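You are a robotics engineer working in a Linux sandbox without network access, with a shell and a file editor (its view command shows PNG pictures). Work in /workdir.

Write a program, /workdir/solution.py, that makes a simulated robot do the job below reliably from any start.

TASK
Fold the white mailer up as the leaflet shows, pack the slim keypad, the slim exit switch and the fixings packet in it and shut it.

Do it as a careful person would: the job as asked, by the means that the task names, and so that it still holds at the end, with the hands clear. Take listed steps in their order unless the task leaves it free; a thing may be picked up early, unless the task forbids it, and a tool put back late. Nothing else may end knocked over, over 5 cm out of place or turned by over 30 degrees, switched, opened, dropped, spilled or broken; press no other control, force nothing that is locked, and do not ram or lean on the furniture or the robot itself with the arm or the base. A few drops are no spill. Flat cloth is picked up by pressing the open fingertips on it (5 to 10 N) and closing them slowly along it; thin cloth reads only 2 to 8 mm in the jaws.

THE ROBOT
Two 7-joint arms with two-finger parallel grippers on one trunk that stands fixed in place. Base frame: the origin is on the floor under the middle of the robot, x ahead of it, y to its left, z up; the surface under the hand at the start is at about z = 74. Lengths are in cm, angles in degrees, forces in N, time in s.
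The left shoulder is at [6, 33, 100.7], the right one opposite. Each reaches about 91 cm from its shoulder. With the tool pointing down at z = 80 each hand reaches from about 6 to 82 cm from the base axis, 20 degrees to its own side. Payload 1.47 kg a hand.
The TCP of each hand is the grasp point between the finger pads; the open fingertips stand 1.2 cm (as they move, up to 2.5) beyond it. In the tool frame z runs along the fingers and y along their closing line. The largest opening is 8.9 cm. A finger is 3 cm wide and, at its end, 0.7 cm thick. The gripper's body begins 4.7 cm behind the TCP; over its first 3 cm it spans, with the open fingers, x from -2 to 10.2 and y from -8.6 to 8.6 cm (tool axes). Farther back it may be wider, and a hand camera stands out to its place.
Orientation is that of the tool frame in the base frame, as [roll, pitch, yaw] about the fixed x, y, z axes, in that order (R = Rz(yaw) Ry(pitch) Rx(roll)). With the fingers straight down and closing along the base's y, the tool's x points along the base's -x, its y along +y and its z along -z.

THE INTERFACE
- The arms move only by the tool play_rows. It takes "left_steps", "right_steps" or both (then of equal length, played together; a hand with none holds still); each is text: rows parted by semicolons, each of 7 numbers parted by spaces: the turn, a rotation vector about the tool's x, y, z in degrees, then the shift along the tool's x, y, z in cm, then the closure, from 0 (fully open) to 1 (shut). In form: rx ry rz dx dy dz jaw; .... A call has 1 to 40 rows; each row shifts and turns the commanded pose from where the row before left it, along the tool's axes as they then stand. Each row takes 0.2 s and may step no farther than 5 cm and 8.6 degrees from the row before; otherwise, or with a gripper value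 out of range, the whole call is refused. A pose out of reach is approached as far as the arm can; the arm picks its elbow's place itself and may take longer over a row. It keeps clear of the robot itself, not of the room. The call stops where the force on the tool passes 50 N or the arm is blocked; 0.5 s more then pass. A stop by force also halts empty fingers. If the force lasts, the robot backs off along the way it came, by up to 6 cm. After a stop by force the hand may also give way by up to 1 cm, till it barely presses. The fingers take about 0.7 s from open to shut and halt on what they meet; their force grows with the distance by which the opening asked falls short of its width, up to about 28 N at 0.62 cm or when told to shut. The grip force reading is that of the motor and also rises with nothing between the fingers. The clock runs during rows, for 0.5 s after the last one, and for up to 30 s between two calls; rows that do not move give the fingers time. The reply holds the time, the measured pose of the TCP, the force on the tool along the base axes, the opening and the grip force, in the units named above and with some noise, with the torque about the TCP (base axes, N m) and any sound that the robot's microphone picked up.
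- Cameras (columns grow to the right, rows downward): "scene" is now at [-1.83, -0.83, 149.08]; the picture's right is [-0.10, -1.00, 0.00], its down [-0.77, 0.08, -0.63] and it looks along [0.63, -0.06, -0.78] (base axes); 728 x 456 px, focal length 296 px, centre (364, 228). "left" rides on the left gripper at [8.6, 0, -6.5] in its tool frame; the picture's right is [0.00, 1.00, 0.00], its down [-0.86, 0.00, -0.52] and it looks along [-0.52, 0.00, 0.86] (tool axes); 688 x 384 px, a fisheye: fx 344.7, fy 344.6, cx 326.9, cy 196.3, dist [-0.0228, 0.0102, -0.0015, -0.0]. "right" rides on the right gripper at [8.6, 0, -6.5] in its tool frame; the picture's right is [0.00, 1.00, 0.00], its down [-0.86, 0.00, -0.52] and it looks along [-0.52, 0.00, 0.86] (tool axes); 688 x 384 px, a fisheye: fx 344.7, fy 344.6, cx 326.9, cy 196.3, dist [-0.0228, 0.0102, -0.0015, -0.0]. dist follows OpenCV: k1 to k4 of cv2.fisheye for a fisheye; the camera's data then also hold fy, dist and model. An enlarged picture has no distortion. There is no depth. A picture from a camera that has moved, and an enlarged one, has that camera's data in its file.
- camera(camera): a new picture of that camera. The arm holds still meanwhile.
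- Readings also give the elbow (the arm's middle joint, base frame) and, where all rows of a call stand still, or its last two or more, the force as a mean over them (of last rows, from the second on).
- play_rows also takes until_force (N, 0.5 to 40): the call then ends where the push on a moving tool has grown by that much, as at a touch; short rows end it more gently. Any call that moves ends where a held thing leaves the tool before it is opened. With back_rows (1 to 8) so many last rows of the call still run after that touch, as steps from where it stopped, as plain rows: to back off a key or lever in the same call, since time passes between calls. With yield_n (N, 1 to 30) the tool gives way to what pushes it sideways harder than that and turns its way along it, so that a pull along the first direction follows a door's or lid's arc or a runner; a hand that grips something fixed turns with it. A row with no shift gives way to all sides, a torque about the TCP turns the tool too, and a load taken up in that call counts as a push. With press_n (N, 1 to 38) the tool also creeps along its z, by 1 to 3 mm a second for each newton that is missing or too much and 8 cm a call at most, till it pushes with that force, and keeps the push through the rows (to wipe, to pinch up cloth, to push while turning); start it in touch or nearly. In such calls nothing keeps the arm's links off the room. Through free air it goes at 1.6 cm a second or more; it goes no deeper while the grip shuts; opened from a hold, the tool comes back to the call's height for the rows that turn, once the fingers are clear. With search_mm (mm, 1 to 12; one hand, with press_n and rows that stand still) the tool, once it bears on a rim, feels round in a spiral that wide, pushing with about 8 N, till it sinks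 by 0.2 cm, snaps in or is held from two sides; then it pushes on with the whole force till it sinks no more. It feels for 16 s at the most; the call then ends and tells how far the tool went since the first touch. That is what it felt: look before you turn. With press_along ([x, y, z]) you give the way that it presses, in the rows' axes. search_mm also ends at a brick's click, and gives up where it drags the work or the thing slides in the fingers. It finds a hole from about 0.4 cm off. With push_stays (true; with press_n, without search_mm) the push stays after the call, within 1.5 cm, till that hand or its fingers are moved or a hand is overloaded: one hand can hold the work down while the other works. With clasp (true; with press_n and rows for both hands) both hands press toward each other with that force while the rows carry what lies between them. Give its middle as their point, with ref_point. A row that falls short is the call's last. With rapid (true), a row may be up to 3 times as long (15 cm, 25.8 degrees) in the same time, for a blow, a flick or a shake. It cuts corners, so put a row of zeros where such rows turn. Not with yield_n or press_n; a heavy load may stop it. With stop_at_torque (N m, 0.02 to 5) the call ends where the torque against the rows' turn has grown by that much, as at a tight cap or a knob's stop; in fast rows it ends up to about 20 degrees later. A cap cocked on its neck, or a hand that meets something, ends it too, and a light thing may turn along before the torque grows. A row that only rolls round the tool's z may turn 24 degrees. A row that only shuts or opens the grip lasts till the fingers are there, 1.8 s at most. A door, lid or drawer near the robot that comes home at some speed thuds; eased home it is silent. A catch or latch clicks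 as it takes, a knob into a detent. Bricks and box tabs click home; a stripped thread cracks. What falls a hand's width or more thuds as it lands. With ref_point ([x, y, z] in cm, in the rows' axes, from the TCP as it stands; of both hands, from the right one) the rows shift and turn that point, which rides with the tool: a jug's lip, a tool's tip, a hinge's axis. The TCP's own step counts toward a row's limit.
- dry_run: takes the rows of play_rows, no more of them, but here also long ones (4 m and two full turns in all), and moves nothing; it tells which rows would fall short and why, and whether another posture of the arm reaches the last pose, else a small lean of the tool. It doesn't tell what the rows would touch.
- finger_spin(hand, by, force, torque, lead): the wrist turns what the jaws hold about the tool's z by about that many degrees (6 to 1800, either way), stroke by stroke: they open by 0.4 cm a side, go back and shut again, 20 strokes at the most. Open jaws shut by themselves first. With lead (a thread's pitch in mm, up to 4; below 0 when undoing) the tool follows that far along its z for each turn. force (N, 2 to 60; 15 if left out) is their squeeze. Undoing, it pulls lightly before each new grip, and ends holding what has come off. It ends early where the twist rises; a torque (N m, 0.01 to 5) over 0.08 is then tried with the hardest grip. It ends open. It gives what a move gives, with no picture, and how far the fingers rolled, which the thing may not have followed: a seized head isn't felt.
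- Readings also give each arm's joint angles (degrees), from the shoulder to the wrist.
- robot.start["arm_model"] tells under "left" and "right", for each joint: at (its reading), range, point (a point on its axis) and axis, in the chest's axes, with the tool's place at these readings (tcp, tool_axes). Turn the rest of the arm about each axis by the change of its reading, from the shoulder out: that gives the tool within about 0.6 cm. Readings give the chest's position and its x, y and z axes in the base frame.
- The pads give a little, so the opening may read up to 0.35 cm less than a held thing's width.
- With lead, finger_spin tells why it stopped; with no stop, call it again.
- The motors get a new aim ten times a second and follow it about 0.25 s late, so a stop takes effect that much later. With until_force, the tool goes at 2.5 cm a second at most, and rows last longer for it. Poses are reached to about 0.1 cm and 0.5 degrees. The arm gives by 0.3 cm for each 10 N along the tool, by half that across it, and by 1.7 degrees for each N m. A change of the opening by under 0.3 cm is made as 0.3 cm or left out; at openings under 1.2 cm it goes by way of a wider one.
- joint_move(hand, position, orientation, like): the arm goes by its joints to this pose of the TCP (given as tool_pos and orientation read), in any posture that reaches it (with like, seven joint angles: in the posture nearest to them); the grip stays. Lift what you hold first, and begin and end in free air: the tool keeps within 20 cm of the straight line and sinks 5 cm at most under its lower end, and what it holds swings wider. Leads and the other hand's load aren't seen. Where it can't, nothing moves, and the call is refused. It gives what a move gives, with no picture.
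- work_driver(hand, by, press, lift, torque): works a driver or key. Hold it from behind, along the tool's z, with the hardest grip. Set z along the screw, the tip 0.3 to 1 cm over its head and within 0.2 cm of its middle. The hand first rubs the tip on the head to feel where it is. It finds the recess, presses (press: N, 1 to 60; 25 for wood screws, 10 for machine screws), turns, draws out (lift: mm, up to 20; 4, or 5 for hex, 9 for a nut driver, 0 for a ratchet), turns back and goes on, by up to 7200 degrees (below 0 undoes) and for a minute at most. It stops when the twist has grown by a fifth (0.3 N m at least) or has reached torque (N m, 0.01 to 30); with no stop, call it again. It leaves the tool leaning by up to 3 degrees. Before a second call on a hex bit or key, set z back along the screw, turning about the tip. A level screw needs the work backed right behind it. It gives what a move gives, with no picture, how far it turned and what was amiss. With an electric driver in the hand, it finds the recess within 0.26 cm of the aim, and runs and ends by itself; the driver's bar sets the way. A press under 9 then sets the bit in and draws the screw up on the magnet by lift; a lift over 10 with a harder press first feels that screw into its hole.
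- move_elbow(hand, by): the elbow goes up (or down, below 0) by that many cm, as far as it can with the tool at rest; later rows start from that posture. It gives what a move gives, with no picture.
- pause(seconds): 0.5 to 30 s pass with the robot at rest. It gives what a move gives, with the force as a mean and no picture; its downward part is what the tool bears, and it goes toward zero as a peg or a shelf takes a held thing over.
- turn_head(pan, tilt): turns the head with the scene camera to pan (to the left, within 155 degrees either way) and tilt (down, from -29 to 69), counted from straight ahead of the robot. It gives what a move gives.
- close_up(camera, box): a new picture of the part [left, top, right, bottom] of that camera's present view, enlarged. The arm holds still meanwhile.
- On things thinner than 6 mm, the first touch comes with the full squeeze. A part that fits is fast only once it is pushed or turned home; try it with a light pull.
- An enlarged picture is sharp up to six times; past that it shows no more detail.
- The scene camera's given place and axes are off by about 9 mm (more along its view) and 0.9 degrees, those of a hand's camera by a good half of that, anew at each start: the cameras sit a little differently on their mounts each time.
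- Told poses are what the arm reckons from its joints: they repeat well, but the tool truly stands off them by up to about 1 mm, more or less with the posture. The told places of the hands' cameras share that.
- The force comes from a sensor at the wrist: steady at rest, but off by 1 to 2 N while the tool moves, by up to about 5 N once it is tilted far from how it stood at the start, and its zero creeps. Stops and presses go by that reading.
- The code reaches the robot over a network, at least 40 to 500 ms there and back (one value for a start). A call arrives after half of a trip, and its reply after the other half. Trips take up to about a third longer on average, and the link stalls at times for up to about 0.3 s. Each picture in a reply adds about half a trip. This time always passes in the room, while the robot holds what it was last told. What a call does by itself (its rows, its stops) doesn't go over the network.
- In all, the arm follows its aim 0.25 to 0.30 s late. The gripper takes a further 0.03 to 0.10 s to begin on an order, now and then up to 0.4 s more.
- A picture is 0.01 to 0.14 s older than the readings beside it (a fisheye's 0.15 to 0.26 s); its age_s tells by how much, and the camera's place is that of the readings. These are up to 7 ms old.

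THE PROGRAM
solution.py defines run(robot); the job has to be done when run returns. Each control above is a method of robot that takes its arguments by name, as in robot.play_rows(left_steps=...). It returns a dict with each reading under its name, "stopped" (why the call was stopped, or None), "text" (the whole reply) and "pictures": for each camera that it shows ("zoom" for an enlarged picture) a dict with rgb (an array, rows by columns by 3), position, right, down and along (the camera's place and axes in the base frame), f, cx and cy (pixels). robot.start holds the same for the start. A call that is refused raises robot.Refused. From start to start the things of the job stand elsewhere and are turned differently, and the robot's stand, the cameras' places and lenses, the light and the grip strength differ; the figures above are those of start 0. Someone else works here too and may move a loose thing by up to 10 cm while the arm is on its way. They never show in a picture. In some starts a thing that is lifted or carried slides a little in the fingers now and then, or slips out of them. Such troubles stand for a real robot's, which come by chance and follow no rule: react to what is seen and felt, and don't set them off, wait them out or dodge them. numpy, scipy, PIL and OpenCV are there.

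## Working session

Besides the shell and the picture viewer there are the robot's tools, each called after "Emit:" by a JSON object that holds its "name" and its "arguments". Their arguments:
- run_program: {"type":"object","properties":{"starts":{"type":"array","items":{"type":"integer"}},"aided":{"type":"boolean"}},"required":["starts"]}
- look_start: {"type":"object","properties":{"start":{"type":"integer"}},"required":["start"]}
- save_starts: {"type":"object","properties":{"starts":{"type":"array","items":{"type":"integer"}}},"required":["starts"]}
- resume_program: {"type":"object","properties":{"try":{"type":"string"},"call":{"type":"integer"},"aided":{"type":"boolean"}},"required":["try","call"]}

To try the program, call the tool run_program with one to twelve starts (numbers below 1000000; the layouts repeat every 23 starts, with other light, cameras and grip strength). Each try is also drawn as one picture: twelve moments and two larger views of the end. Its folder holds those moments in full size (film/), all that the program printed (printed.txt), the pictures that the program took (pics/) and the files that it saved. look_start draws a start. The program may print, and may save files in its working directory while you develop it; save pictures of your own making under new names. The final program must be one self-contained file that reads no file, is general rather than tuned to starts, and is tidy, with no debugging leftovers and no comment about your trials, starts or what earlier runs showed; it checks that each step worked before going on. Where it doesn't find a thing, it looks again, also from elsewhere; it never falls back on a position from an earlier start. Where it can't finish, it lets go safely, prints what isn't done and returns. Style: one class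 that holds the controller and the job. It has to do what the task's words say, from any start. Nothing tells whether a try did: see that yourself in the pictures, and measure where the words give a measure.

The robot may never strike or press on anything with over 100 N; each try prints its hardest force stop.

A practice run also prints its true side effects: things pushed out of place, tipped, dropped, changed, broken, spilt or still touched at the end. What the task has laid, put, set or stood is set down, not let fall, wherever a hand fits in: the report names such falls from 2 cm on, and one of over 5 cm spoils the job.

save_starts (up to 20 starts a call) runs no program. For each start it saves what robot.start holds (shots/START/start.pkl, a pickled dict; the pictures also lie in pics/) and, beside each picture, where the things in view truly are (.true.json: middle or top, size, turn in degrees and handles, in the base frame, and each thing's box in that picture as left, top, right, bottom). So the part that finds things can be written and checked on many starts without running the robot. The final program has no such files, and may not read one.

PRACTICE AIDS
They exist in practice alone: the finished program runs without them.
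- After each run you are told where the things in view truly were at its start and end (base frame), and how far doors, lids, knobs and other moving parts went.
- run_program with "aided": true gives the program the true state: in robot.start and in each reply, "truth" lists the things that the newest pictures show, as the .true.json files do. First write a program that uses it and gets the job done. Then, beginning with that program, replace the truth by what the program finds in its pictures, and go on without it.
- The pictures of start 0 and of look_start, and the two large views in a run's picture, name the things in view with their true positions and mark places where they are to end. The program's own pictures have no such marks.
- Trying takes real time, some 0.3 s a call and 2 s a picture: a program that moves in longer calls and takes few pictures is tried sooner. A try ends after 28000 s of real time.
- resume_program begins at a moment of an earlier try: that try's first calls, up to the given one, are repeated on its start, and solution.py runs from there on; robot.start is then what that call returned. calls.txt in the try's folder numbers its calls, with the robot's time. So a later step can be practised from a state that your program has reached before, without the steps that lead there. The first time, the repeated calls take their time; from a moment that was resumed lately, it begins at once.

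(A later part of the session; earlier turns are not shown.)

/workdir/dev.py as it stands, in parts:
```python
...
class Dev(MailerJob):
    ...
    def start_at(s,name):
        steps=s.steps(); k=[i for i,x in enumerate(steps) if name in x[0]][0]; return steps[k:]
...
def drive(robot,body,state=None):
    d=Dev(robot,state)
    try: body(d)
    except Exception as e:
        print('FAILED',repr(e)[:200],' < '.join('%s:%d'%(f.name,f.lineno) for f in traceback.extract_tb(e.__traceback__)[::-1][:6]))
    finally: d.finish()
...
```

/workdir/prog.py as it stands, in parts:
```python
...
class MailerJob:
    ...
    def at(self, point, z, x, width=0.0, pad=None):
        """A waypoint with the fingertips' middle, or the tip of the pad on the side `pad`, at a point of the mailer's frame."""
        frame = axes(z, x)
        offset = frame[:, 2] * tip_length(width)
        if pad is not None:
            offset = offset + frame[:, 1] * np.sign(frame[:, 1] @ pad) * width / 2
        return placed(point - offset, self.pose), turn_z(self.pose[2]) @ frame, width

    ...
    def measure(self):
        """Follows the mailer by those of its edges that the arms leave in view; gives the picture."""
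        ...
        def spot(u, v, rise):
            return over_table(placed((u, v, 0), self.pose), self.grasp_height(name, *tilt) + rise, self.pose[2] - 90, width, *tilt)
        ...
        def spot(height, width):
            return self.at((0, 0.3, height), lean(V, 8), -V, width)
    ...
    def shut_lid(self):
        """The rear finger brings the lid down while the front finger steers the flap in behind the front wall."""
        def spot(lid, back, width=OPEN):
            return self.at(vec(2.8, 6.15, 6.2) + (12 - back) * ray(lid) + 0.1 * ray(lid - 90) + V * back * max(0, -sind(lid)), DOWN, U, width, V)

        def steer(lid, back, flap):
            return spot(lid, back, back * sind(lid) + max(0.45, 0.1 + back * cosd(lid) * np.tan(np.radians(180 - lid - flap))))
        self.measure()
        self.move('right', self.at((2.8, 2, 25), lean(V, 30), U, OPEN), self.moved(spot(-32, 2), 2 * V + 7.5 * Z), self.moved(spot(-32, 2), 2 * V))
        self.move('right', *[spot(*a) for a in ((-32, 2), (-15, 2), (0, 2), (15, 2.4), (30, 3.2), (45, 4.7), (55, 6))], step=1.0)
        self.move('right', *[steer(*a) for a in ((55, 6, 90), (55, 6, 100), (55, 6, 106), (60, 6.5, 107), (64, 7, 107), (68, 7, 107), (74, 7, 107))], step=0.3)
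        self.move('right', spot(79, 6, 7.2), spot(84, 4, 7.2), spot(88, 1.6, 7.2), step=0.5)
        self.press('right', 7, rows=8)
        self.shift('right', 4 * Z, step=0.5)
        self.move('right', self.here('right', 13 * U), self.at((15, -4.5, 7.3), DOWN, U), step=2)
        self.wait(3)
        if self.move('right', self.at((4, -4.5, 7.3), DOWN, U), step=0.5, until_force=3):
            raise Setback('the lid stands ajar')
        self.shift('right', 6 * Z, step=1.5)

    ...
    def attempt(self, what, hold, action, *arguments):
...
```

```bash
cd /workdir && sed -n 620,900p prog.py
```

```text
        self.move(hand, self.moved(waypoint, 0.7 * Z), step=1.0)
        self.touch(hand, 1.6)
        self.let_go(hand, name, 2)

    def let_go(self, hand, name, clearance):
        self.carrier = None
        width = ITEMS[name][0] + clearance
        self.move(hand, *[self.here(hand, width=width)] * 3, self.here(hand, 3 * Z, width), step=1)

    def room(self, view):
        """For each cell of a plan, its distance from all that the mailer and the hands will sweep."""
        areas = [OUTLINE @ turn_z(self.pose[2])[:2, :2].T + self.pose[:2] + t * self.pivot_error() for t in np.linspace(0, 1, 8)]
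        areas += [(rectangle(*size) + (0, v)) @ turn_z(-90)[:2, :2].T + self.bench[:2] for size, v in (((51, 56), 13), ((71, 10), 0))]
        swept = filled(view['top'].shape, [(area - view['grid'][0, 0]) / view['cell'] for area in areas])
        return cv2.distanceTransform(1 - swept, cv2.DIST_L2, 5) * view['cell']

    def clear_table(self):
        """Sets aside one thing that lies in the way or far off; False if there is none."""
        picture = self.table_picture()
        view, _ = self.survey_blank(picture)
        room, grid = self.room(view), view['grid']
        for name in ITEMS:
            seen = self.find_item(picture, name)
            hand = 'left' if seen[0][1] > BENCH_Y + 5 else 'right'
            away = np.linalg.norm(grid - seen[0], axis=-1)
            reach = np.linalg.norm(grid - SHOULDER[hand][:2], axis=-1)
            if room.flat[away.argmin()] > 4.5 and reach.flat[away.argmin()] < 68:
                continue
            bare = cv2.morphologyEx(np.maximum(view['wood'], away < 6).astype(np.uint8), cv2.MORPH_CLOSE, np.ones((3, 3))) * view['top']
            free = cv2.distanceTransform(bare, cv2.DIST_L2, 5) * view['cell']
            merit = np.minimum(np.minimum(free, room), 7.5) - 0.01 * away - 100 * ((reach > 65) | ((grid[..., 1] - BENCH_Y) * SIDE[hand] > 0))
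            spot = grid[np.unravel_index(merit.argmax(), merit.shape)]
            hand, tilt = self.pick(name)
            goal = over_table(spot, self.grasp_height(name, *tilt), 180, self.width[hand], *tilt)
            self.move(hand, self.moved(goal, 3 * Z), step=3)
            self.set_down(hand, name, goal)
            return True
        return False

    def offset_in_hand(self, hand, name):
        """How far a thing held over the wood sits behind the fingers' middle, from where its front end is seen."""
        u, v, height = self.tip(hand)
        front = v - ITEMS[name][1] / 2
        strip = lattice((u - 1.2, front - 2), (u + 1.2, front + 2), 0.05, height - 0.45)
        wood = colours(self.hand_picture(hand), self.fixes[hand], placed(strip, self.pose))['wood'].mean(0) > 0.8
        offset = 0.05 * np.cumsum(2 * wood - 1).argmax() - 2
        if abs(offset) > 1.7:
            raise Setback('the %s has slid in the fingers' % name)
        return offset

    def pack(self, name, u):
        """Sets a thing down in the box, lengthwise from front to back."""
        self.aside('left', 'right')
        if self.is_packed(self.measure(), name):
            return
        self.settle_posture('left', 'right')
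        if u == 0:
            self.spread('right')
        hand, tilt = self.pick(name)
        side, width = SIDE[hand], self.width[hand]

        def spot(u, v, rise):
            return over_table(placed((u, v, 0), self.pose), self.grasp_height(name, *tilt) + rise, self.pose[2] - 90, width, *tilt)
        self.move(hand, spot(30 * side, 3, 3), spot(21 * side, 3, 3), step=3)
        self.measure()
        v = 0.3 - self.offset_in_hand(hand, name)
        self.move(hand, spot(21 * side, v, 3), spot(20 * side, v, 9), spot(u, v, 9), spot(u, v, 9), step=2.5)
        self.measure()
        if not self.move(hand, spot(u, v, -0.7), step=0.4, until_force=3.5) or self.tip(hand)[2] > 3.2:
            raise Setback('the %s does not go in' % name)
        self.let_go(hand, name, 0.7)
        self.aside(hand)
        if not self.is_packed(self.measure(), name):
            raise Setback('the %s is not in the box' % name)

    def spread(self, hand):
        """Parts the two things in the box with the backs of the fingers, to make room for the third."""
        def spot(height, width):
            return self.at((0, 0.3, height), lean(V, 8), -V, width)
        self.transfer({hand: spot(3.5, 0)}, 9)
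        self.move(hand, spot(1.1, 0), step=0.4, until_force=4)
        height = self.tip(hand)[2] + 0.1
        self.move(hand, *[spot(height, width) for width in (*np.linspace(0.4, 6.3, 15), 6.3, 6.3, 6.3, 5)], spot(3.5, 5))

    # ------------------------------------------------------------ bringing the blank to the table's edge

    def pivot_error(self):
        return (placed((*PIVOT, 0), self.bench) - placed((*PIVOT, 0), self.pose))[:2]

    def slide_blank(self):
        """One stroke of sliding and turning the blank under the fingertips; False if it lies in place."""
        self.survey_blank(self.table_picture())
        shift, turn = self.pivot_error(), wrap(self.bench[2] - self.pose[2])
        if np.linalg.norm(shift) < 1.3 and abs(turn) < 3:
            return False
        pivot, turn = placed((*PIVOT, 0), self.pose)[:2], np.clip(turn, -64, 64)

        def fingers(hand, centre, angle, radius=13):
            return over_table(centre - SIDE[hand] * radius * turn_z(angle)[:2, 1], 1.0, 180 + angle / 2, 6)
        strokes = {hand: [fingers(hand, pivot, -turn / 2)] + [fingers(hand, pivot + shift, a) for a in np.linspace(-turn, turn, 9) / 2] for hand in SIDE}
        if max(stretch(hand, self.moved(strokes[hand][0], 5 * Z)) for hand in SIDE) > 1:
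            hand = 'left' if pivot[1] > 0 else 'right'
            strokes = {hand: [fingers(hand, centre, 0, 0) for centre in (pivot, pivot + shift)]}
        self.transfer({hand: stroke[0] for hand, stroke in strokes.items()}, 6)
        for hand in strokes:
            self.touch(hand)
        self.move_both({hand: [self.here(hand)] * 3 for hand in strokes}, press_n=12)
        self.move_both({hand: [(vec(*point[:2], self.tool(hand)[0][2]), *rest) for point, *rest in stroke[1:]] for hand, stroke in strokes.items()},
                       step=0.8, press_n=12)
        self.move_both({hand: [self.here(hand, 4 * Z)] for hand in strokes})
        return True

    # ------------------------------------------------------------ folding

    def hold_flat(self, hand, point, z, x, width=OPEN, force=32, height=5):
        """Presses the fingertips on a flat part of the mailer and leaves them so."""
        self.transfer({hand: self.at((*point, height), z, x, width)}, height)
        self.measure()
        self.transfer({hand: self.at((*point, 1.0), z, x, width)}, 0)
        self.touch(hand)
        self.press(hand, force, push_stays=True)

    def hold_middle(self, hand):
        self.hold_flat(hand, (6.5 * SIDE[hand], 2), DOWN, -V, OPEN, 37, 8)

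    def hold_base(self, hand):
        self.hold_flat(hand, (8.5 * SIDE[hand], 2), DOWN, -V, 7, 37, 8)

    def pinch(self, hand, v, height):
        """Shuts the fingers on what stands along the hand's side of the base; gives its thickness."""
        def spot(height, width):
            return self.at((10 * SIDE[hand], v, height), DOWN, -V, width)
        self.transfer({hand: spot(8.5, 4.5)}, 8.5)
        if self.move(hand, spot(4.5, 4.5), step=0.5, until_force=6):
            raise Setback('a side of the box is in the way')
        self.move(hand, spot(height, 4.5), spot(height, 3), spot(height, 1.5), *[spot(height, 0)] * 4, step=1.5)
        return self.opening(hand)

    def hold_side(self, hand, height=1.35):
        """Pinches the ears or the finished wall of a side and draws them down, which squares the box and holds it."""
        if not 0.15 < self.pinch(hand, 0, height) < 1.4:
            raise Setback('the %s side is not in the fingers' % hand)
        self.press(hand, 26, rows=10, push_stays=True)

    def square_again(self, hand, leaning_in):
        """Lets the held ears rise where a wall leans in under the other side, and else draws them farther down."""
        if leaning_in:
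            self.move(hand, *[self.here(hand, width=1.3)] * 8, press_n=26, push_stays=True)
        else:
            self.back_off(hand, 3)
            self.hold_side(hand, 1.5)

    def hold_rim(self, hand):
        """Presses the box down by the top of a side wall, leaning out of the lid's way."""
        out = U * SIDE[hand]

        def spot(u, height):
            return self.at(out * u + (0, -1.8, height), lean(-out, 26), out, 6)
        self.move(hand, spot(24, 14))
        self.measure()
        self.move(hand, spot(13, 9.5), step=3)
        self.move(hand, spot(11.1, 6.8), step=1)
        self.touch(hand)
        if abs(self.tip(hand)[2] - 5.8) > 0.6:
            raise Setback('the hand has missed the rim')
        self.press(hand, 25, push_stays=True)

    def back_off(self, hand, distance=9):
        """Opens shut fingers and draws them back along their length."""
        width = max(self.width[hand], 4.5)
        point, frame = self.tool(hand)
        self.move(hand, *[(point + 0.4 * Z, frame, width)] * 3, (point + Z - distance * frame[:, 2], frame, width), step=2)

    def swing(self, hand, out, length, start, end, force):
        """Takes the edge of a panel along its arc, pressing it towards its crease."""
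        arc = [self.here(hand, (out * (cosd(a) - cosd(start)) + Z * (sind(a) - sind(start))) * length) for a in np.linspace(start, end, 4)[1:]]
        slope = start / 2 + end / 4
        self.move(hand, *arc, step=0.3, press_n=force, press_along=self.along(hand, -out * cosd(slope) - Z * sind(slope)))

    def lift_edge(self, hand, crease, out, length, x, force, height, dwell):
        """Raises the free edge of a panel that lies on the table, on the pad of one open finger."""
        outside = self.at(vec(*crease, 0.7) + out * (length + 0.8), lean(-out, 3), x, OPEN, out)
        for _ in range(4):
            self.transfer({hand: outside}, height)
            self.touch(hand, force=2.5)
            self.press(hand, force - 1, -out, rows=10)
            self.swing(hand, out, length, 0, 20, force)
            self.swing(hand, out, length, 20, 46, force)
            self.wait(dwell)
            if self.force(hand) @ out > 2.5:
                self.shift(hand, out * 2.2 - Z * 1.2, step=1.0)
                return outside
        raise Setback('the edge keeps slipping off the finger')

    def raise_back(self):
        """Stands the tuck flap up, pinches it and leads the lid and the back wall over the base and back."""
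        def carry(angle):
            return self.at(vec(5.5, 6.15, 3.3) + (V * cosd(angle) + Z * sind(angle)) * (18.1 + 0.1 * sind(angle)), DOWN, U)

        def check():
            if not 0.15 < self.opening('right') < 0.7:
                raise Setback('the tuck flap is not in the fingers')
        self.transfer({'right': self.at((8, 24, 4), DOWN, U, OPEN)}, 12)
        self.hold_flat('left', (-2, 12.5), lean(U, 12), -U)
        self.measure()
        self.move('right', self.lift_edge('right', (5.5, 24.23), V, 5.5, U, 11, 2, 0.5), step=1.0)
        self.press('right', 7, -V, rows=8)
        self.swing('right', V, 5.5, 25, 45, 8)
        self.swing('right', V, 5.5, 45, 62, 8)
        self.move('right', self.at((5.5, 24.33, 3.6), DOWN, U, OPEN, V), step=0.5)
        self.move('right', *[self.at((5.5, 24.33, 3.3), DOWN, U, width, V) for width in np.linspace(OPEN, 0, 10)], carry(0), carry(0))
        check()
        self.edges = np.r_[SIDE_EDGES, FRONT_EDGES]
        self.hold_flat('left', (-18.7, 0), lean(U, 10), -U, height=3)
        self.measure()
        self.move('right', *[carry(angle) for angle in (*range(6, 137, 10), 143)], step=1.5)
        self.wait(20)
        check()
        self.move('right', *[carry(angle) for angle in range(135, 84, -10)], step=1.5)
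        self.move('right', *[self.here('right', width=5)] * 3, self.here('right', 5 * Z, 5))
        self.transfer({'left': self.at((-18, -6, 10), DOWN, -V)}, 8)
        self.move('right', self.at((24, 8, 26), DOWN, U, 7), self.at((24, -4, 14), DOWN, -V, 7))

    def raise_front(self):
        """Takes the overhanging front wall from below and leads it over the base and back."""
        def spot(angle):
            tilt = 22 * np.clip((130 - angle) / 60, 0, 1)
            z, radial = unit(lean(V, tilt) + 0.36 * U), -V * cosd(angle) + Z * sind(angle)
            if angle < 90 - tilt:
                edge = radial * 6.05 + z * np.interp(angle, (-12, 50), (3.0, 1.2))
            else:
                edge = radial * np.interp(angle, (70, 130), (4.85, 4.5))
            edge = edge + vec(-3, -6.15, 0.1) - 0.1 * (V * sind(angle) + Z * cosd(angle))
            return self.at(edge - 1.5 * (V * cosd(tilt) + Z * sind(tilt)), z, -V)
        self.measure()
        self.move('left', self.at((-8, -15, 8), lean(V, 15), -V), self.moved(spot(-12), 5 * Z - 1.5 * V))
        self.edges = SIDE_EDGES
        self.move('left', self.moved(spot(-12), -1.5 * V), step=1.5)
        self.move('left', *[spot(angle) for angle in (-12, -4, 4, 12, 20, *range(30, 131, 10), 137)], step=0.6, turn=3)
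        self.wait(20)
        self.move('left', *[spot(angle) for angle in range(115, 54, -15)], step=0.8, turn=4)
        self.move('left', self.here('left', (-2, -1.5, 6)), self.at((-20, -3, 10), lean(U, 30), -V))
        self.measure()
        if not self.sees(FOOT_EDGES):
            raise Setback('the front wall does not stand')
        self.edges = np.r_[SIDE_EDGES, FOOT_EDGES]

    def fold_ear(self, hand, end):
        """Sweeps in the ear of the back wall (end +1) or of the front wall (end -1) on the hand's side."""
        out = U * SIDE[hand]

        def spot(angle, gap=0.0):
            radial, push = out * cosd(angle) - V * end * sind(angle), -out * sind(angle) - V * end * cosd(angle)
            if end > 0:
                outward = np.interp(angle, (0, 25, 60, 90, 140), (50, 48, 28, 16, 14))
                forward = np.interp(angle, (0, 25, 60, 150), (-3, 0, 14, 18))
            else:
                outward = np.interp(angle, (0, 60, 100, 150), (0, 14, 16, 14))
                forward = np.interp(angle, (0, 60, 130), (12, 5, -9))
            radius = np.interp(angle, (0, 60, 90, 135), (4.3 if end > 0 else 3.6, 3.6, 4.2, 5.3))
            z = unit(DOWN - out * np.tan(np.radians(outward)) + V * np.tan(np.radians(forward)))
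            return self.pushing(out * 10 + vec(0, 6.3 * end, 1.6) + radial * radius, push, z, gap)
        if end > 0:
            self.move(hand, self.at(out * 20 + (0, -3, 10), lean(-out, 30), -V))
        self.measure()
        start = spot(0, 1.8)
        if end > 0:
            self.move(hand, self.moved(start, out * 5 + (0, -3, 3)), self.moved(start, out * 5 + 2 * Z), start)
        else:
            self.transfer({hand: start}, 8)
        self.move(hand, *[spot(angle) for angle in (*range(0, 121, 15), 133, 145)], step=0.7, turn=4)
        self.wait(8)
        self.shift(hand, -2.8 * end * V, step=0.5)
        self.shift(hand, out + 8 * Z)
        if not 0.15 < self.pinch(hand, 2.2 * end, 3.5) < 0.7:
            raise Setback('the ear has not stayed in')
        self.back_off(hand, 5)

    def pushing(self, point, direction, z, gap=0.0):
        """A waypoint with the side of the shut fingertips against a point of a panel."""
        frame = axes(z, -V)
```

```bash
cd /workdir && cat drv.py; cat dev.py; cat summ.py; cat lg.sh ex.sh rl.sh
```

```text
import sys; sys.path.insert(0,'/workdir')
from dev import *
def run(robot): drive(robot,lambda d:d.run())
"""Development wrapper: logs every call against the truth."""
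import sys,pickle,traceback,os,time,hashlib
import numpy as np
import prog
from prog import *
np.set_printoptions(suppress=True,precision=2,linewidth=200)
LOC={'white mailer':(0,0),'left inner wall':(-20.08,0),'right inner wall':(20.08,0),'left outer wall':(-13.37,0),'right outer wall':(13.37,0),'left wall top':(-16.77,0),'right wall top':(16.77,0)}
def short(n): return ''.join(w[0] for w in n.split()).upper()
class Spy:
    def __init__(s,robot,dev): s.r=robot; s.dev=dev; s.start=robot.start; s.Refused=robot.Refused; s.n=0
    def __getattr__(s,name):
        f=getattr(s.r,name)
        def call(**k):
            s.n+=1
            r=f(**k); s.dev.saw(name,k,r); return r
        return call
class Dev(MailerJob):
    def __init__(s,robot,state=None):
        s.T={}; s.logf=open('log.txt','w'); s.last=''; s.pics=[]; s.base=0
        s.note(robot.start)
        super().__init__(Spy(robot,s) if 'pictures' in robot.start and 'scene' in robot.start['pictures'] else s.fake(robot))
        if state: s.restore(*state)
    def fake(s,robot):
        spy=Spy(robot,s); spy.start=dict(robot.start,pictures=robot.camera(camera='scene')['pictures']); return spy
    KEEP=('width','fixes','pose','edges','calibrated','carrier','progress','bench','origin')
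    def restore(s,run,call):
        S=pickle.load(open('/workdir/runs/%s/states.pkl'%run,'rb')); s.__dict__.update(S[call]); s.base=call
        if s.holder: s.holder=(getattr(s,s.holder[0]),s.holder[1])
        for h in SIDE:
            if abs(s.width[h]-s.opening(h))>0.7: s.width[h]=min(s.opening(h),OPEN)
    def note(s,r):
        s.fresh={t['name'].replace('white mailer ',''):t for t in r.get('truth') or []}
        for n,t in s.fresh.items():
            if n in s.T and (n=='white mailer' or n.split()[0] in('slim','fixings')) and not (getattr(s,'carrier',None) and n.endswith(s.origin[0])):
                d=np.linalg.norm(vec(*t['centre'])-s.T[n]['centre'])
                if d>1.5: s.log('   JUMP',n,s.T[n]['centre'],'->',t['centre'],'yaw',t['yaw'],'tilt',t.get('tilt'))
        s.T.update(s.fresh)
    def true_pose(s):
        T=s.fresh
        if 'white mailer' not in T: return None
        m=T['white mailer']; c=vec(*m['centre'][:2]); est=[]
        for a,b in (('left outer wall','right outer wall'),('left wall top','right wall top'),('left inner wall','right inner wall')):
            if a in T and b in T:
                d=vec(*T[b]['centre'][:2])-T[a]['centre'][:2]; est.append((np.degrees(np.arctan2(d[1],d[0])),np.linalg.norm(d)**2))
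        y=m['yaw']+(np.average([wrap(e[0]-m['yaw']) for e in est],weights=[e[1] for e in est]) if est else 0)
        return vec(*c,y)
    def log(s,*a): print(*a,file=s.logf,flush=True)
    def where(s):
        fr=[f for f in traceback.extract_stack() if f.filename.endswith('prog.py') and f.name not in ('run','move','move_both','shift','take','<dictcomp>','attempt','<lambda>')]
        return '/'.join(f.name for f in fr[-2:])+':%d'%(fr[-1].lineno if fr else 0)
    def saw(s,name,k,r):
        s.note(r)
        if not hasattr(s,'now'): return
        n=s.base+s.robot.n
        if 'left_tool_pos' not in r:
            if name in('close_up','camera'): s.pics.append((n,s.where(),list(r['pictures'].values())[0],s.true_pose(),s.pose.copy(),dict(s.fixes),s.edges))
            return
        s.now=r
        hands=[h for h in SIDE if h+'_steps' in k or k.get('hand')==h] or list(SIDE)
        f=lambda v,d=1:' '.join('%.*f'%(d,x) for x in v)
        tp=s.true_pose(); keep=s.pose
        if tp is not None: s.pose=tp
        line=' '.join('%s[%s] F[%s] w%.2f g%.0f'%(h[0].upper(),f(s.tip(h)),f(s.force(h)),s.opening(h),r[h+'_grasp_force']) for h in hands); s.pose=keep
        ang=' '.join('%s=%.0f'%(short(m),x['now']) for m,x in sorted(s.fresh.items()) if 'now' in x and abs(x['now'])>2 and abs(x['now']-90)>2.5)
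        if getattr(s,'exact',0): ang=' '.join('%s=%.1f'%(short(m),x['now']) for m,x in sorted(s.fresh.items()) if 'now' in x and abs(x['now'])>0.4)
        extra=[l[:150] for l in r['text'].split('\n') if l.startswith('heard') or 'out of reach' in l]
        if r['stopped'] and 'as much as was asked' not in r['stopped']: extra.append('STOP '+r['stopped'][:90])
        q=' q'+' '.join(f(r[h+'_joint angles'],0) for h in hands)
        s.log(n,'t%.0f'%r['time_s'],s.where(),line,'M',f(tp) if tp is not None else '',ang,*extra,'|',q)
        s.pending=n
    def snapshot(s):
        if not hasattr(s,'states'): s.states={}
        s.states[s.base+s.robot.n]={k:(v.copy() if hasattr(v,'copy') else v) for k,v in s.__dict__.items() if k in s.KEEP}
        s.states[s.base+s.robot.n]['holder']=s.holder and (s.holder[0].__name__,s.holder[1])
    def move_both(s,*a,**k):
        try: return super().move_both(*a,**k)
        finally: s.snapshot()
    def wait(s,t): super().wait(t); s.snapshot()
    def report(s,tag,ok=True):
        tp=s.true_pose()
        if tp is not None:
            e=(s.pose-tp)[:2]@turn_z(tp[2])[:2,:2]
            s.log('   SEE',s.where(),tag,'' if ok else 'FAILED','err u %.2f v %.2f yaw %.1f'%(*e,wrap(s.pose[2]-tp[2])))
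    def measure(s):
        old=s.pose; ok=False
        try: r=super().measure(); ok=s.pose is not old; return r
        finally: s.report('measure',ok)
    def attempt(s,what,*a):
        s.snapshot(); s.log('STEP',what,'@',s.base+s.robot.n); return super().attempt(what,*a)
    def retreat(s): s.log('RETREAT',repr(sys.exc_info()[1])[:150]); super().retreat()
    def wood_share(s,p,pts):
        r=super().wood_share(p,pts)
        if r>0.02: s.log('   WOOD',s.where(),'%.2f'%r)
        return r
    def offset_in_hand(s,hand,name):
        t=[t for n,t in s.T.items() if n.endswith(name)]
        if t: s.log('   INHAND true',(vec(*t[0]['centre'])-placed((0,0,0),s.pose))@turn_z(s.pose[2])-s.tip(hand),'yaw',wrap(t[0]['yaw']-s.pose[2]),'tilt',t[0].get('tilt'))
        r=super().offset_in_hand(hand,name); s.log('   INHAND seen %.2f'%r); return r
    def start_at(s,name):
        steps=s.steps(); k=[i for i,x in enumerate(steps) if name in x[0]][0]; return steps[k:]
    def anchor(s,h): super().anchor(h); s.report('anchor')
    def survey_blank(s,p):
        r=super().survey_blank(p); s.report('survey bench %s'%s.bench); return r
    def calibrate(s):
        super().calibrate(); s.report('calibrated')
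    def clear_hands(s):
        super().clear_hands(); s.exact=1
        for pts in ([(u,v,z) for u in (-11,11) for v in (-7,7) for z in (0,7)],[(u,v,z) for u in (-4,4) for v in (-7,3) for z in (3,7)]):
            s.zoom(placed(pts,s.pose)); s.log('   END',' '.join('%s=%.1f'%(short(m),x['now']) for m,x in sorted(s.fresh.items()) if 'now' in x))
    def finish(s):
        pickle.dump(getattr(s,'states',{}),open('states.pkl','wb')); pickle.dump(s.pics,open('pics.pkl','wb'))
def drive(robot,body,state=None):
    d=Dev(robot,state)
    try: body(d)
    except Exception as e:
        print('FAILED',repr(e)[:200],' < '.join('%s:%d'%(f.name,f.lineno) for f in traceback.extract_tb(e.__traceback__)[::-1][:6]))
    finally: d.finish()
def resume(robot,run,step,last=None):
    import re
    call=[int(l.split('@')[1]) for l in open('/workdir/runs/%s/log.txt'%run) if l.startswith('STEP') and step in l][0]
    def body(d):
        for st in d.start_at(step):
            if not d.attempt(*st): print('gave up',st[0]); return
            if last and last in st[0]: return
    drive(robot,body,(run,call))
"""summ.py RUN : key lines per try"""
import sys,glob,re
def ang(l,k):
    m=re.search(r' %s=(-?\d+)'%k,l); return m.group(1) if m else '.'
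for d in sorted(glob.glob(f'/workdir/runs/{sys.argv[1]}*'),key=lambda p:int(p.split('start')[-1].split('_')[0])):
    try: L=open(d+'/log.txt').read().split('\n')
    except FileNotFoundError: continue
    L=[l.split('|')[0] for l in L if l]
    def find(p): return [l for l in L if re.search(p,l)]
    def after(p,k,n=1):
        out=[]
        for i,l in enumerate(L):
            if re.search(p,l):
                nx=[x for x in L[i+1:] if x[0].isdigit()]
                out.append('/'.join(ang(l,q)+'>'+(ang(nx[n-1],q) if len(nx)>=n else '') for q in k if ang(l,q)!='.'))
        return ' '.join(out)
    cal=find('calibrated')
    see=[tuple(map(float,re.findall(r'-?\d+\.\d+',l.split('err')[1]))) for l in find('SEE.*(measure|anchor)')]
    w=[max(see,key=lambda e:abs(e[k]))[k] for k in range(3)] if see else ''
    print('##',d.split('/')[-1],[l for l in L if l[0].isdigit()][-1].split()[:3],'cal',cal[0].split('err')[1] if cal else '-','worst',w,'measfail',len(find('measure FAILED')),'strokes',len(find('slide_blank/transfer')),'parks',len(find('clear_table/set_down'))//2)
    print('   BW',' '.join(ang(l,'BW') for l in find('raise_back:')[-6:]),'FW',after('raise_front/wait',['FW']),'ears',' '.join(after('fold_ear/wait',[k]).split()[0] if after('fold_ear/wait',[k]).split() else '-' for k in ('LBE','LFE','RBE','RFE')),
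      'OW',after('raise_side/wait',['ROW','LOW']),'rollF',[max([float(np) for l in find('(roll|curl)_side:.* %s\\['%h) for np in re.findall(r'\d+\.\d',re.search(r'F\[(.*?)\]',l).group(1))] or [0]) for h in 'RL'],
      'clicks',[l.split()[2].split('/')[0][:9]+'*%d'%l.count('click') for l in find('click')],'wings',after('fold_wing/wait',['LLW','RLW']),'flap',after('fold_flap/wait',['TF'],2))
    shown=[]
    for i,l in enumerate(L):
        if re.search('STOP (?!.*held thing)|out of reach|thud|RETREAT|JUMP',l):
            nx=next((x for x in L[i:] if x[0].isdigit()),'')
            if 'JUMP' in l and re.search('slide_blank|spread',nx): continue
            t=re.sub(r' [LR]\[.*?( (STOP|heard|left hand|right hand))',r'\1',l).replace('out of reach, approached as far as the arm can','OOR')
            shown.append('   ! '+t.strip()[:170]+((' <'+' '.join(nx.split()[:3:2])) if not l[0].isdigit() else ''))
    print('\n'.join(shown[:7]+(['   ! ...%d more'%(len(shown)-7)] if len(shown)>7 else [])),end='\n' if shown else '')
    print('   wood',[l.split()[1].split('/')[0][-9:]+l.split()[2] for l in find('WOOD')],'inhand',[re.sub(r'.*true \[ *\S+ +(\S+).*',r'\1',l).replace('   INHAND seen ','s') for l in find('INHAND')])
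    fm=[tuple(map(float,re.search(r' M (\S+) (\S+) (\S+)',l).groups())) for l in find('raise_front.* M \\d')]
    if fm: print('   frontslip %.1f %.1f'%(fm[-1][0]-fm[0][0],fm[-1][2]-fm[0][2]),'lifts',len(find('lift_edge/wait')),'curl',after('curl_side/wait',['RWT','LWT']),'slack',len(find('square_again')),'drags',len(find('roll_side/press')),'near',len(find('draw_near/touch')),'held',[ang(l,'FW')+'/'+ang(l,'BW') for l in find('hold_side/press')[:1]],'END',[x.strip()[4:] for x in find('END')[-1:]])
    p=open(d+'/printed.txt').read().strip()
    if p: print('   P',p[-200:])
#!/bin/bash
# lg.sh run from-regex to-regex [grep]
cut -d'|' -f1 /workdir/runs/$1/log.txt | sed -n "/$2/,/$3/{p;/$3/q}" | grep -E "${4:-.}" | sed -E 's/ (BW|FW|LBE|LFE|RBE|RFE)=(7|8)[0-9]//g; s/ t[0-9]+ [a-z_]+\// /; s/STOP stopped in row ([0-9]+) .*held thing.*/held\1/' | cut -c1-150
#!/bin/bash
# ex.sh run [grep]
cut -d'|' -f1 /workdir/runs/$1/log.txt | grep -E "${2:-.}" | sed -E 's/ (LBE|LFE|RBE|RFE|TF|L)=[-0-9.]+//g; s/ t[0-9]+ ([a-z_]+\/)?/ /; s/STOP stopped in row ([0-9]+) .*held thing.*/held\1/; s/ M [-0-9. ]+ / /' | cut -c1-170
#!/bin/bash
# rl.sh run [from] : roll log
cut -d'|' -f1 /workdir/runs/$1/log.txt | sed -n "/${2:-curl_side\|gather_side}/,\$p" | sed -E 's/ t[0-9]+ ([a-z_]+\/)?/ /; s/STOP stopped in row ([0-9]+) .*held thing.*/held\1/; s/ (LBE|LFE|RBE|RFE|L|TF|RLW|LLW)=[-0-9.]+//g; s/ M [-0-9. ]+ / /' | grep -v -E 'settle_posture|rise:' | cut -c1-160
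```

```bash
cd /workdir && for s in 30 31 34 36 41 43 44 45; do echo "== $s"; cut -d'|' -f1 runs/062_start$s/log.txt | sed -n '/STEP shutting/,$p' | grep -E 'shut_lid' | head -12 | sed -E 's/ (BW|FW|LBE|LFE|RBE|RFE|LIW|RIW|LWT|RWT|LOW|ROW)=[-0-9.]+//g; s/ t[0-9]+ ([a-z_]+\/)?/ /; s/ M [-0-9. ]+ / /' | cut -c1-150 | sed -n 2,5p; done
```

```text
== 30
432 shut_lid:1028 R[3.1 10.2 14.7] F[0.8 0.5 0.9] w8.88 g0 L=-31 RLW=87 TF=84 
433 shut_lid:1029 R[2.8 -3.2 9.9] F[1.2 1.1 4.8] w8.92 g0 L=52 TF=83 
434 shut_lid:1030 R[3.0 -2.1 7.8] F[-0.5 1.6 5.2] w7.36 g2 L=70 TF=103 
435 shut_lid:1031 R[3.1 -7.9 6.6] F[0.8 1.3 2.4] w7.28 g1 
== 31
376 shut_lid:1028 R[3.1 10.2 14.7] F[-0.6 -0.2 -0.2] w8.87 g0 L=-31 TF=84 
377 shut_lid:1029 R[3.0 -3.1 9.8] F[-0.7 0.1 3.9] w8.93 g1 L=53 TF=83 
378 shut_lid:1030 R[2.9 -2.3 7.7] F[-0.3 0.6 4.1] w7.28 g2 L=72 TF=102 
379 shut_lid:1031 R[3.0 -7.8 6.6] F[-0.8 1.4 2.4] w7.19 g2 
== 34
445 shut_lid:1028 R[3.0 10.2 14.7] F[-0.2 0.4 0.8] w8.89 g0 L=-31 TF=84 
446 shut_lid:1029 R[3.0 -3.2 9.9] F[0.0 1.5 5.0] w8.93 g1 L=52 TF=84 
447 shut_lid:1030 R[2.9 -2.2 7.7] F[-1.6 1.2 5.4] w7.27 g2 L=72 TF=102 
448 shut_lid:1031 R[3.1 -7.9 6.6] F[-0.4 1.7 2.9] w7.20 g1 
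== 36
423 shut_lid:1028 R[2.9 10.1 14.5] F[1.1 -0.1 -0.4] w8.84 g0 LLW=87 L=-32 RLW=86 TF=84 
424 shut_lid:1029 R[2.8 -3.2 9.9] F[0.3 0.2 3.4] w8.98 g2 L=53 TF=83 
425 shut_lid:1030 R[2.9 -2.2 7.7] F[0.4 0.2 5.0] w7.03 g4 L=72 TF=105 
426 shut_lid:1031 R[3.1 -7.9 6.6] F[1.7 1.1 1.7] w7.29 g1 
== 41
420 shut_lid:1028 R[2.9 10.1 14.7] F[-0.3 -0.5 -0.3] w8.87 g0 L=-32 TF=84 
421 shut_lid:1029 R[2.7 -3.0 9.8] F[1.0 0.7 3.6] w8.87 g0 L=51 TF=84 
422 shut_lid:1030 R[2.7 -2.1 7.7] F[0.8 -0.3 5.4] w7.24 g4 L=71 TF=104 
423 shut_lid:1031 R[2.8 -7.9 6.5] F[0.3 0.6 1.8] w7.07 g1 
== 43
381 shut_lid:1028 R[2.8 10.1 14.7] F[-0.2 0.2 -0.7] w8.88 g0 L=-31 TF=84 
382 shut_lid:1029 R[3.0 -3.1 9.7] F[0.7 1.0 3.1] w8.88 g0 L=53 TF=84 
383 shut_lid:1030 R[2.9 -2.1 8.3] F[5.9 -3.0 16.4] w7.59 g15 L=64 TF=98 
384 shut_lid:1031 R[2.9 -3.5 7.2] F[0.2 0.1 1.7] w7.32 g1 L=81 TF=78 STOP stopped in row 3 (right hand): the held thing left the tool; the commanded p
== 44
455 shut_lid:1028 R[3.0 10.2 14.7] F[0.5 -0.9 0.1] w8.89 g0 L=-32 TF=84 
456 shut_lid:1029 R[3.0 -3.2 10.0] F[1.5 -0.1 4.1] w8.97 g1 L=51 TF=84 
457 shut_lid:1030 R[2.9 -2.3 7.7] F[-1.0 0.3 4.2] w7.28 g2 L=72 TF=102 
458 shut_lid:1031 R[2.9 -7.8 6.6] F[0.6 0.2 2.1] w7.20 g1 
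== 45
423 shut_lid:1028 R[2.9 10.1 14.7] F[-0.2 0.1 0.4] w8.87 g0 L=-32 RLW=87 TF=84 
424 shut_lid:1029 R[3.0 -3.2 9.8] F[-0.3 0.7 4.0] w8.98 g2 L=53 TF=84 
425 shut_lid:1030 R[3.1 -2.3 7.7] F[0.9 0.9 3.8] w7.34 g2 L=71 TF=102 
426 shut_lid:1031 R[3.0 -7.9 6.6] F[-0.2 1.4 1.7] w7.28 g1 
```

```bash
cd /workdir && cp prog.py prog_v4.py && python3 - <<'E'
s=open('prog.py').read()
old=s[s.index("        def steer(lid, back, flap):"):s.index("        self.measure()\n        self.move('right', self.at((2.8, 2, 25)")]
s=s.replace("\n"+old,"")
s=s.replace("""        self.move('right', *[steer(*a) for a in ((55, 6, 90), (55, 6, 100), (55, 6, 106), (60, 6.5, 107), (64, 7, 107), (68, 7, 107), (74, 7, 107))], step=0.3)
""","""        self.move('right', *[spot(55, 6.2, width) for width in (*np.linspace(8.3, 6.3, 6), 6.3, 6.3)])
        self.move('right', *[spot(*a, 6.3) for a in ((60, 6.6), (64, 6.7), (68, 6.5), (74, 6.1))], step=0.3)
""")
open('prog.py','w').write(s)
E
sed -n '/def shut_lid/,/def clear_hands/p' prog.py; grep STEP runs/062_start43/log.txt | tail -3
cat > solution.py <<'E'
import sys; sys.path.insert(0,'/workdir')
from dev import *
def body(d):
    prog.TRIES=1; d.exact=1
    mv=d.move
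    def move(hand,*path,**k):
        if k.get('step')==0.3:
            for w in path: mv(hand,w,**k)
            return False
        return mv(hand,*path,**k)
    d.move=move
    for st in d.start_at('shutting'): d.attempt(*st)
def run(robot): drive(robot,body,('062_start43',379))
E
```

```text
    def shut_lid(self):
        """The rear finger brings the lid down while the front finger steers the flap in behind the front wall."""
        def spot(lid, back, width=OPEN):
            return self.at(vec(2.8, 6.15, 6.2) + (12 - back) * ray(lid) + 0.1 * ray(lid - 90) + V * back * max(0, -sind(lid)), DOWN, U, width, V)
        self.measure()
        self.move('right', self.at((2.8, 2, 25), lean(V, 30), U, OPEN), self.moved(spot(-32, 2), 2 * V + 7.5 * Z), self.moved(spot(-32, 2), 2 * V))
        self.move('right', *[spot(*a) for a in ((-32, 2), (-15, 2), (0, 2), (15, 2.4), (30, 3.2), (45, 4.7), (55, 6))], step=1.0)
        self.move('right', *[spot(55, 6.2, width) for width in (*np.linspace(8.3, 6.3, 6), 6.3, 6.3)])
        self.move('right', *[spot(*a, 6.3) for a in ((60, 6.6), (64, 6.7), (68, 6.5), (74, 6.1))], step=0.3)
        self.move('right', spot(79, 6, 7.2), spot(84, 4, 7.2), spot(88, 1.6, 7.2), step=0.5)
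        self.press('right', 7, rows=8)
        self.shift('right', 4 * Z, step=0.5)
        self.move('right', self.here('right', 13 * U), self.at((15, -4.5, 7.3), DOWN, U), step=2)
        self.wait(3)
        if self.move('right', self.at((4, -4.5, 7.3), DOWN, U), step=0.5, until_force=3):
            raise Setback('the lid stands ajar')
        self.shift('right', 6 * Z, step=1.5)

    def clear_hands(self):
STEP folding the tuck flap @ 372
STEP shutting the lid @ 379
STEP clearing the hands @ 423
```

Emit:
{"name": "resume_program", "arguments": {"try": "062_start43", "call": 378, "aided": true}}

```text
start 43: the program ran to its end; ended at 986 s after 21 calls; force stops 0; side effects: none; picture: runs/063_start43/film.png
truly, at the start (base frame, cm): white mailer middle [50.3, 1.2, 74.1], turned -92.0 degrees; slim keypad middle [54.0, 34.9, 74.8], turned -97.0 degrees; white mailer inside top [50.7, 1.2, 74.3], turned -92.0 degrees; slim exit switch middle [59.8, -38.0, 74.8], turned -170.0 degrees; fixings packet middle [70.2, -21.0, 74.8], turned 12.0 degrees; white mailer left front ear middle [41.8, 14.3, 74.1], turned to -0.0 degrees (shut 90.0, open 0.0); white mailer left outer wall middle [50.8, 14.6, 74.1], turned to 0.0 degrees (shut 90.0, open 0.0); white mailer left wall top middle [51.0, 18.0, 74.1], turned to 0.0 degrees (shut 90.0, open 0.0); white mailer left inner wall middle [51.1, 21.3, 74.1], turned to 0.0 degrees (shut 90.0, open 0.0); white mailer front wall middle [41.2, 1.5, 74.1], turned to 0.0 degrees (shut 90.0, open 0.0); white mailer left back ear middle [59.9, 13.6, 74.1], turned to 0.0 degrees (shut 90.0, open 0.0); white mailer back wall middle [59.5, 0.8, 74.1], turned to -0.0 degrees (shut 90.0, open 0.0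); white mailer right inner wall middle [49.6, -18.9, 74.1], turned to 0.0 degrees (shut 90.0, open 0.0); white mailer right front ear middle [40.8, -11.2, 74.1], turned to -0.0 degrees (shut 90.0, open 0.0); white mailer right wall top middle [49.7, -15.6, 74.1], turned to 0.0 degrees (shut 90.0, open 0.0); white mailer right outer wall middle [49.8, -12.2, 74.1], turned to 0.0 degrees (shut 90.0, open 0.0)
truly, at the end (base frame, cm): white mailer middle [44.5, -7.2, 74.1], turned -94.0 degrees; slim keypad middle [44.1, -1.7, 75.1], turned -91.0 degrees; white mailer inside top [44.9, -7.2, 74.3], turned -94.0 degrees; slim exit switch middle [43.3, -13.3, 75.1], turned -94.0 degrees; fixings packet middle [44.8, -7.4, 75.1], turned 86.0 degrees; white mailer right wall top middle [43.8, -17.2, 80.2], turned to 92.4 degrees (shut 90.0, open 0.0); white mailer right front ear middle [40.4, -17.0, 77.1], turned to 89.5 degrees (shut 90.0, open 0.0); white mailer right lid wing middle [43.8, -16.4, 77.8], turned to 89.0 degrees (shut 90.0, open 0.0); white mailer right outer wall middle [43.8, -17.6, 77.2], turned to 89.6 degrees (shut 90.0, open 0.0); white mailer right inner wall middle [43.8, -16.8, 77.2], turned to 86.9 degrees (shut 90.0, open 0.0); white mailer right back ear middle [47.1, -17.4, 77.0], turned to 89.6 degrees (shut 90.0, open 0.0); white mailer lid middle [44.5, -7.2, 80.0], turned to 90.8 degrees (shut 90.0, open 0.0); white mailer left wall top middle [45.1, 2.8, 80.2], turned to 91.8 degrees (shut 90.0, open 0.0); white mailer front wall middle [38.3, -6.8, 77.2], turned to 89.2 degrees (shut 90.0, open 0.0); white mailer tuck flap middle [38.6, -6.8, 77.1], turned to 88.8 degrees (shut 90.0, open 0.0); white mailer left outer wall middle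 [45.1, 3.1, 77.2], turned to 89.6 degrees (shut 90.0, open 0.0)
truly, parts that move: white mailer left front ear turns from 90 (shut) to 0 (open) degrees: -0 at the start, -0 to 145.2 on the way, 89.5 at the end; white mailer left outer wall turns from 90 (shut) to 0 (open) degrees: 0 at the start, -2.8 to 90.4 on the way, 89.6 at the end; white mailer left wall top turns from 90 (shut) to 0 (open) degrees: 0 at the start, -0.3 to 99 on the way, 91.8 at the end; white mailer left inner wall turns from 90 (shut) to 0 (open) degrees: 0 at the start, 0 to 98.8 on the way, 87.6 at the end; white mailer front wall turns from 90 (shut) to 0 (open) degrees: 0 at the start, 0 to 130.1 on the way, 89.2 at the end; white mailer left back ear turns from 90 (shut) to 0 (open) degrees: 0 at the start, -4 to 141.9 on the way, 89.6 at the end; white mailer back wall turns from 90 (shut) to 0 (open) degrees: -0 at the start, -0 to 128.2 on the way, 90 at the end; white mailer right inner wall turns from 90 (shut) to 0 (open) degrees: 0 at the start, 0 to 98.8 on the way, 86.9 at the end
```

```bash
cd /workdir && cut -d'|' -f1 runs/063_start43/log.txt | sed -E 's/ (BW|LBE|LFE|RBE|RFE|LIW|RIW|LWT|RWT|LOW|ROW)=[-0-9.]+//g; s/ t[0-9]+ ([a-z_]+\/)?/ /' | cut -c1-170 | head -22; cat runs/063_start43/printed.txt
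```

```text
STEP shutting the lid @ 379
   SEE shut_lid:1025 measure FAILED err u 0.05 v -0.10 yaw 0.4
381 shut_lid:1026 R[2.5 10.0 14.5] F[-0.2 0.3 -0.6] w8.85 g0 M 44.4 -7.2 -94.0 FW=89.5 LLW=87.9 L=-30.8 RLW=88.1 TF=83.7 
382 shut_lid:1027 R[2.8 -3.2 9.8] F[0.1 1.0 3.1] w8.91 g2 M 44.4 -7.2 -93.5 FW=89.5 LLW=88.9 L=52.9 RLW=88.1 TF=83.5 
383 shut_lid:1028 R[2.9 -1.8 9.6] F[0.1 0.5 2.5] w6.27 g2 M 44.4 -7.2 -93.5 FW=89.5 LLW=88.9 L=53.6 RLW=88.1 TF=108.5 
384 shut_lid:1029 R[2.8 -1.7 9.0] F[1.0 -0.2 4.9] w6.36 g3 M 44.4 -7.2 -93.5 FW=89.5 LLW=88.9 L=58.6 RLW=88.2 TF=113.8 
385 shut_lid:1029 R[2.9 -1.8 8.7] F[0.2 -0.6 3.0] w6.27 g2 M 44.4 -7.2 -93.5 FW=89.5 LLW=88.9 L=61.5 RLW=88.3 TF=114.1 STOP stopped in row 2 (right hand): the held thing 
386 shut_lid:1029 R[2.8 -2.0 8.5] F[1.5 0.3 4.2] w6.33 g3 M 44.4 -7.2 -93.5 FW=89.5 LLW=88.9 L=65.1 RLW=88.4 TF=112.8 
387 shut_lid:1029 R[2.9 -2.7 7.9] F[0.0 3.3 2.1] w6.24 g2 M 44.4 -7.2 -93.5 FW=89.5 LLW=89.0 L=73.9 RLW=88.6 TF=101.3 
388 shut_lid:1030 R[2.8 -8.0 6.7] F[-0.6 1.6 1.2] w7.29 g1 M 44.4 -7.2 -93.5 FW=89.2 LLW=89.1 L=87.4 TF=92.1 
389 press:423 R[2.8 -7.8 5.9] F[3.2 1.8 5.3] w7.35 g3 M 44.4 -7.2 -93.5 FW=89.2 LLW=89.1 L=91.0 TF=88.6 
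390 shut_lid:1032 R[2.8 -8.0 9.7] F[0.1 0.4 -1.1] w7.23 g0 M 44.4 -7.2 -93.7 FW=89.2 LLW=89.1 L=90.9 TF=88.7 
391 shut_lid:1033 R[15.1 -4.6 7.3] F[-0.0 0.6 -1.0] w0.00 g22 M 44.4 -7.2 -93.6 LLW=89.1 RLW=89.0 
392 wait:341 L[-11.1 -1.7 5.9] F[-3.4 -5.1 24.2] w6.15 g8 R[15.1 -4.7 7.3] F[0.2 0.3 -0.8] w0.00 g23 M 44.4 -7.2 -93.6 LLW=89.1 RLW=89.0 
393 shut_lid:1035 R[4.0 -4.6 7.3] F[-0.1 1.0 -0.9] w0.00 g22 M 44.4 -7.2 -93.7 FW=89.2 LLW=89.1 L=90.8 TF=88.8 
394 shut_lid:1037 R[4.0 -4.7 13.3] F[0.4 0.5 -1.1] w0.00 g23 M 44.4 -7.2 -93.7 FW=89.2 LLW=89.1 L=90.8 RLW=89.0 TF=88.8 
STEP clearing the hands @ 394
395 back_off:791 L[-12.2 -2.2 7.2] F[-0.8 0.0 -0.5] w6.03 g0 M 44.5 -7.2 -93.7 FW=89.2 LLW=89.0 L=90.8 RLW=89.0 TF=88.8 STOP stopped in row 5 (left hand): the held thing 
396 back_off:791 L[-15.2 -1.9 14.8] F[-0.6 -0.3 -0.4] w6.03 g0 M 44.5 -7.2 -93.7 FW=89.2 LLW=89.0 L=90.8 RLW=89.0 TF=88.8 
397 clear_hands:1040 L[-29.2 -1.9 22.8] F[-0.5 -0.4 -0.1] w6.03 g0 R[18.0 -4.7 21.3] F[0.2 0.7 -0.8] w0.00 g22 M 44.5 -7.2 -93.7 FW=89.2 L=90.8 RLW=89.0 TF=88.8 
   END FW=89.2 L=90.8 RLW=89.0 TF=88.8
   END FW=89.2 L=90.8 RLW=89.0 TF=88.8
```

```bash
cd /workdir && cp drv.py solution.py
```

```text
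(no output)
```

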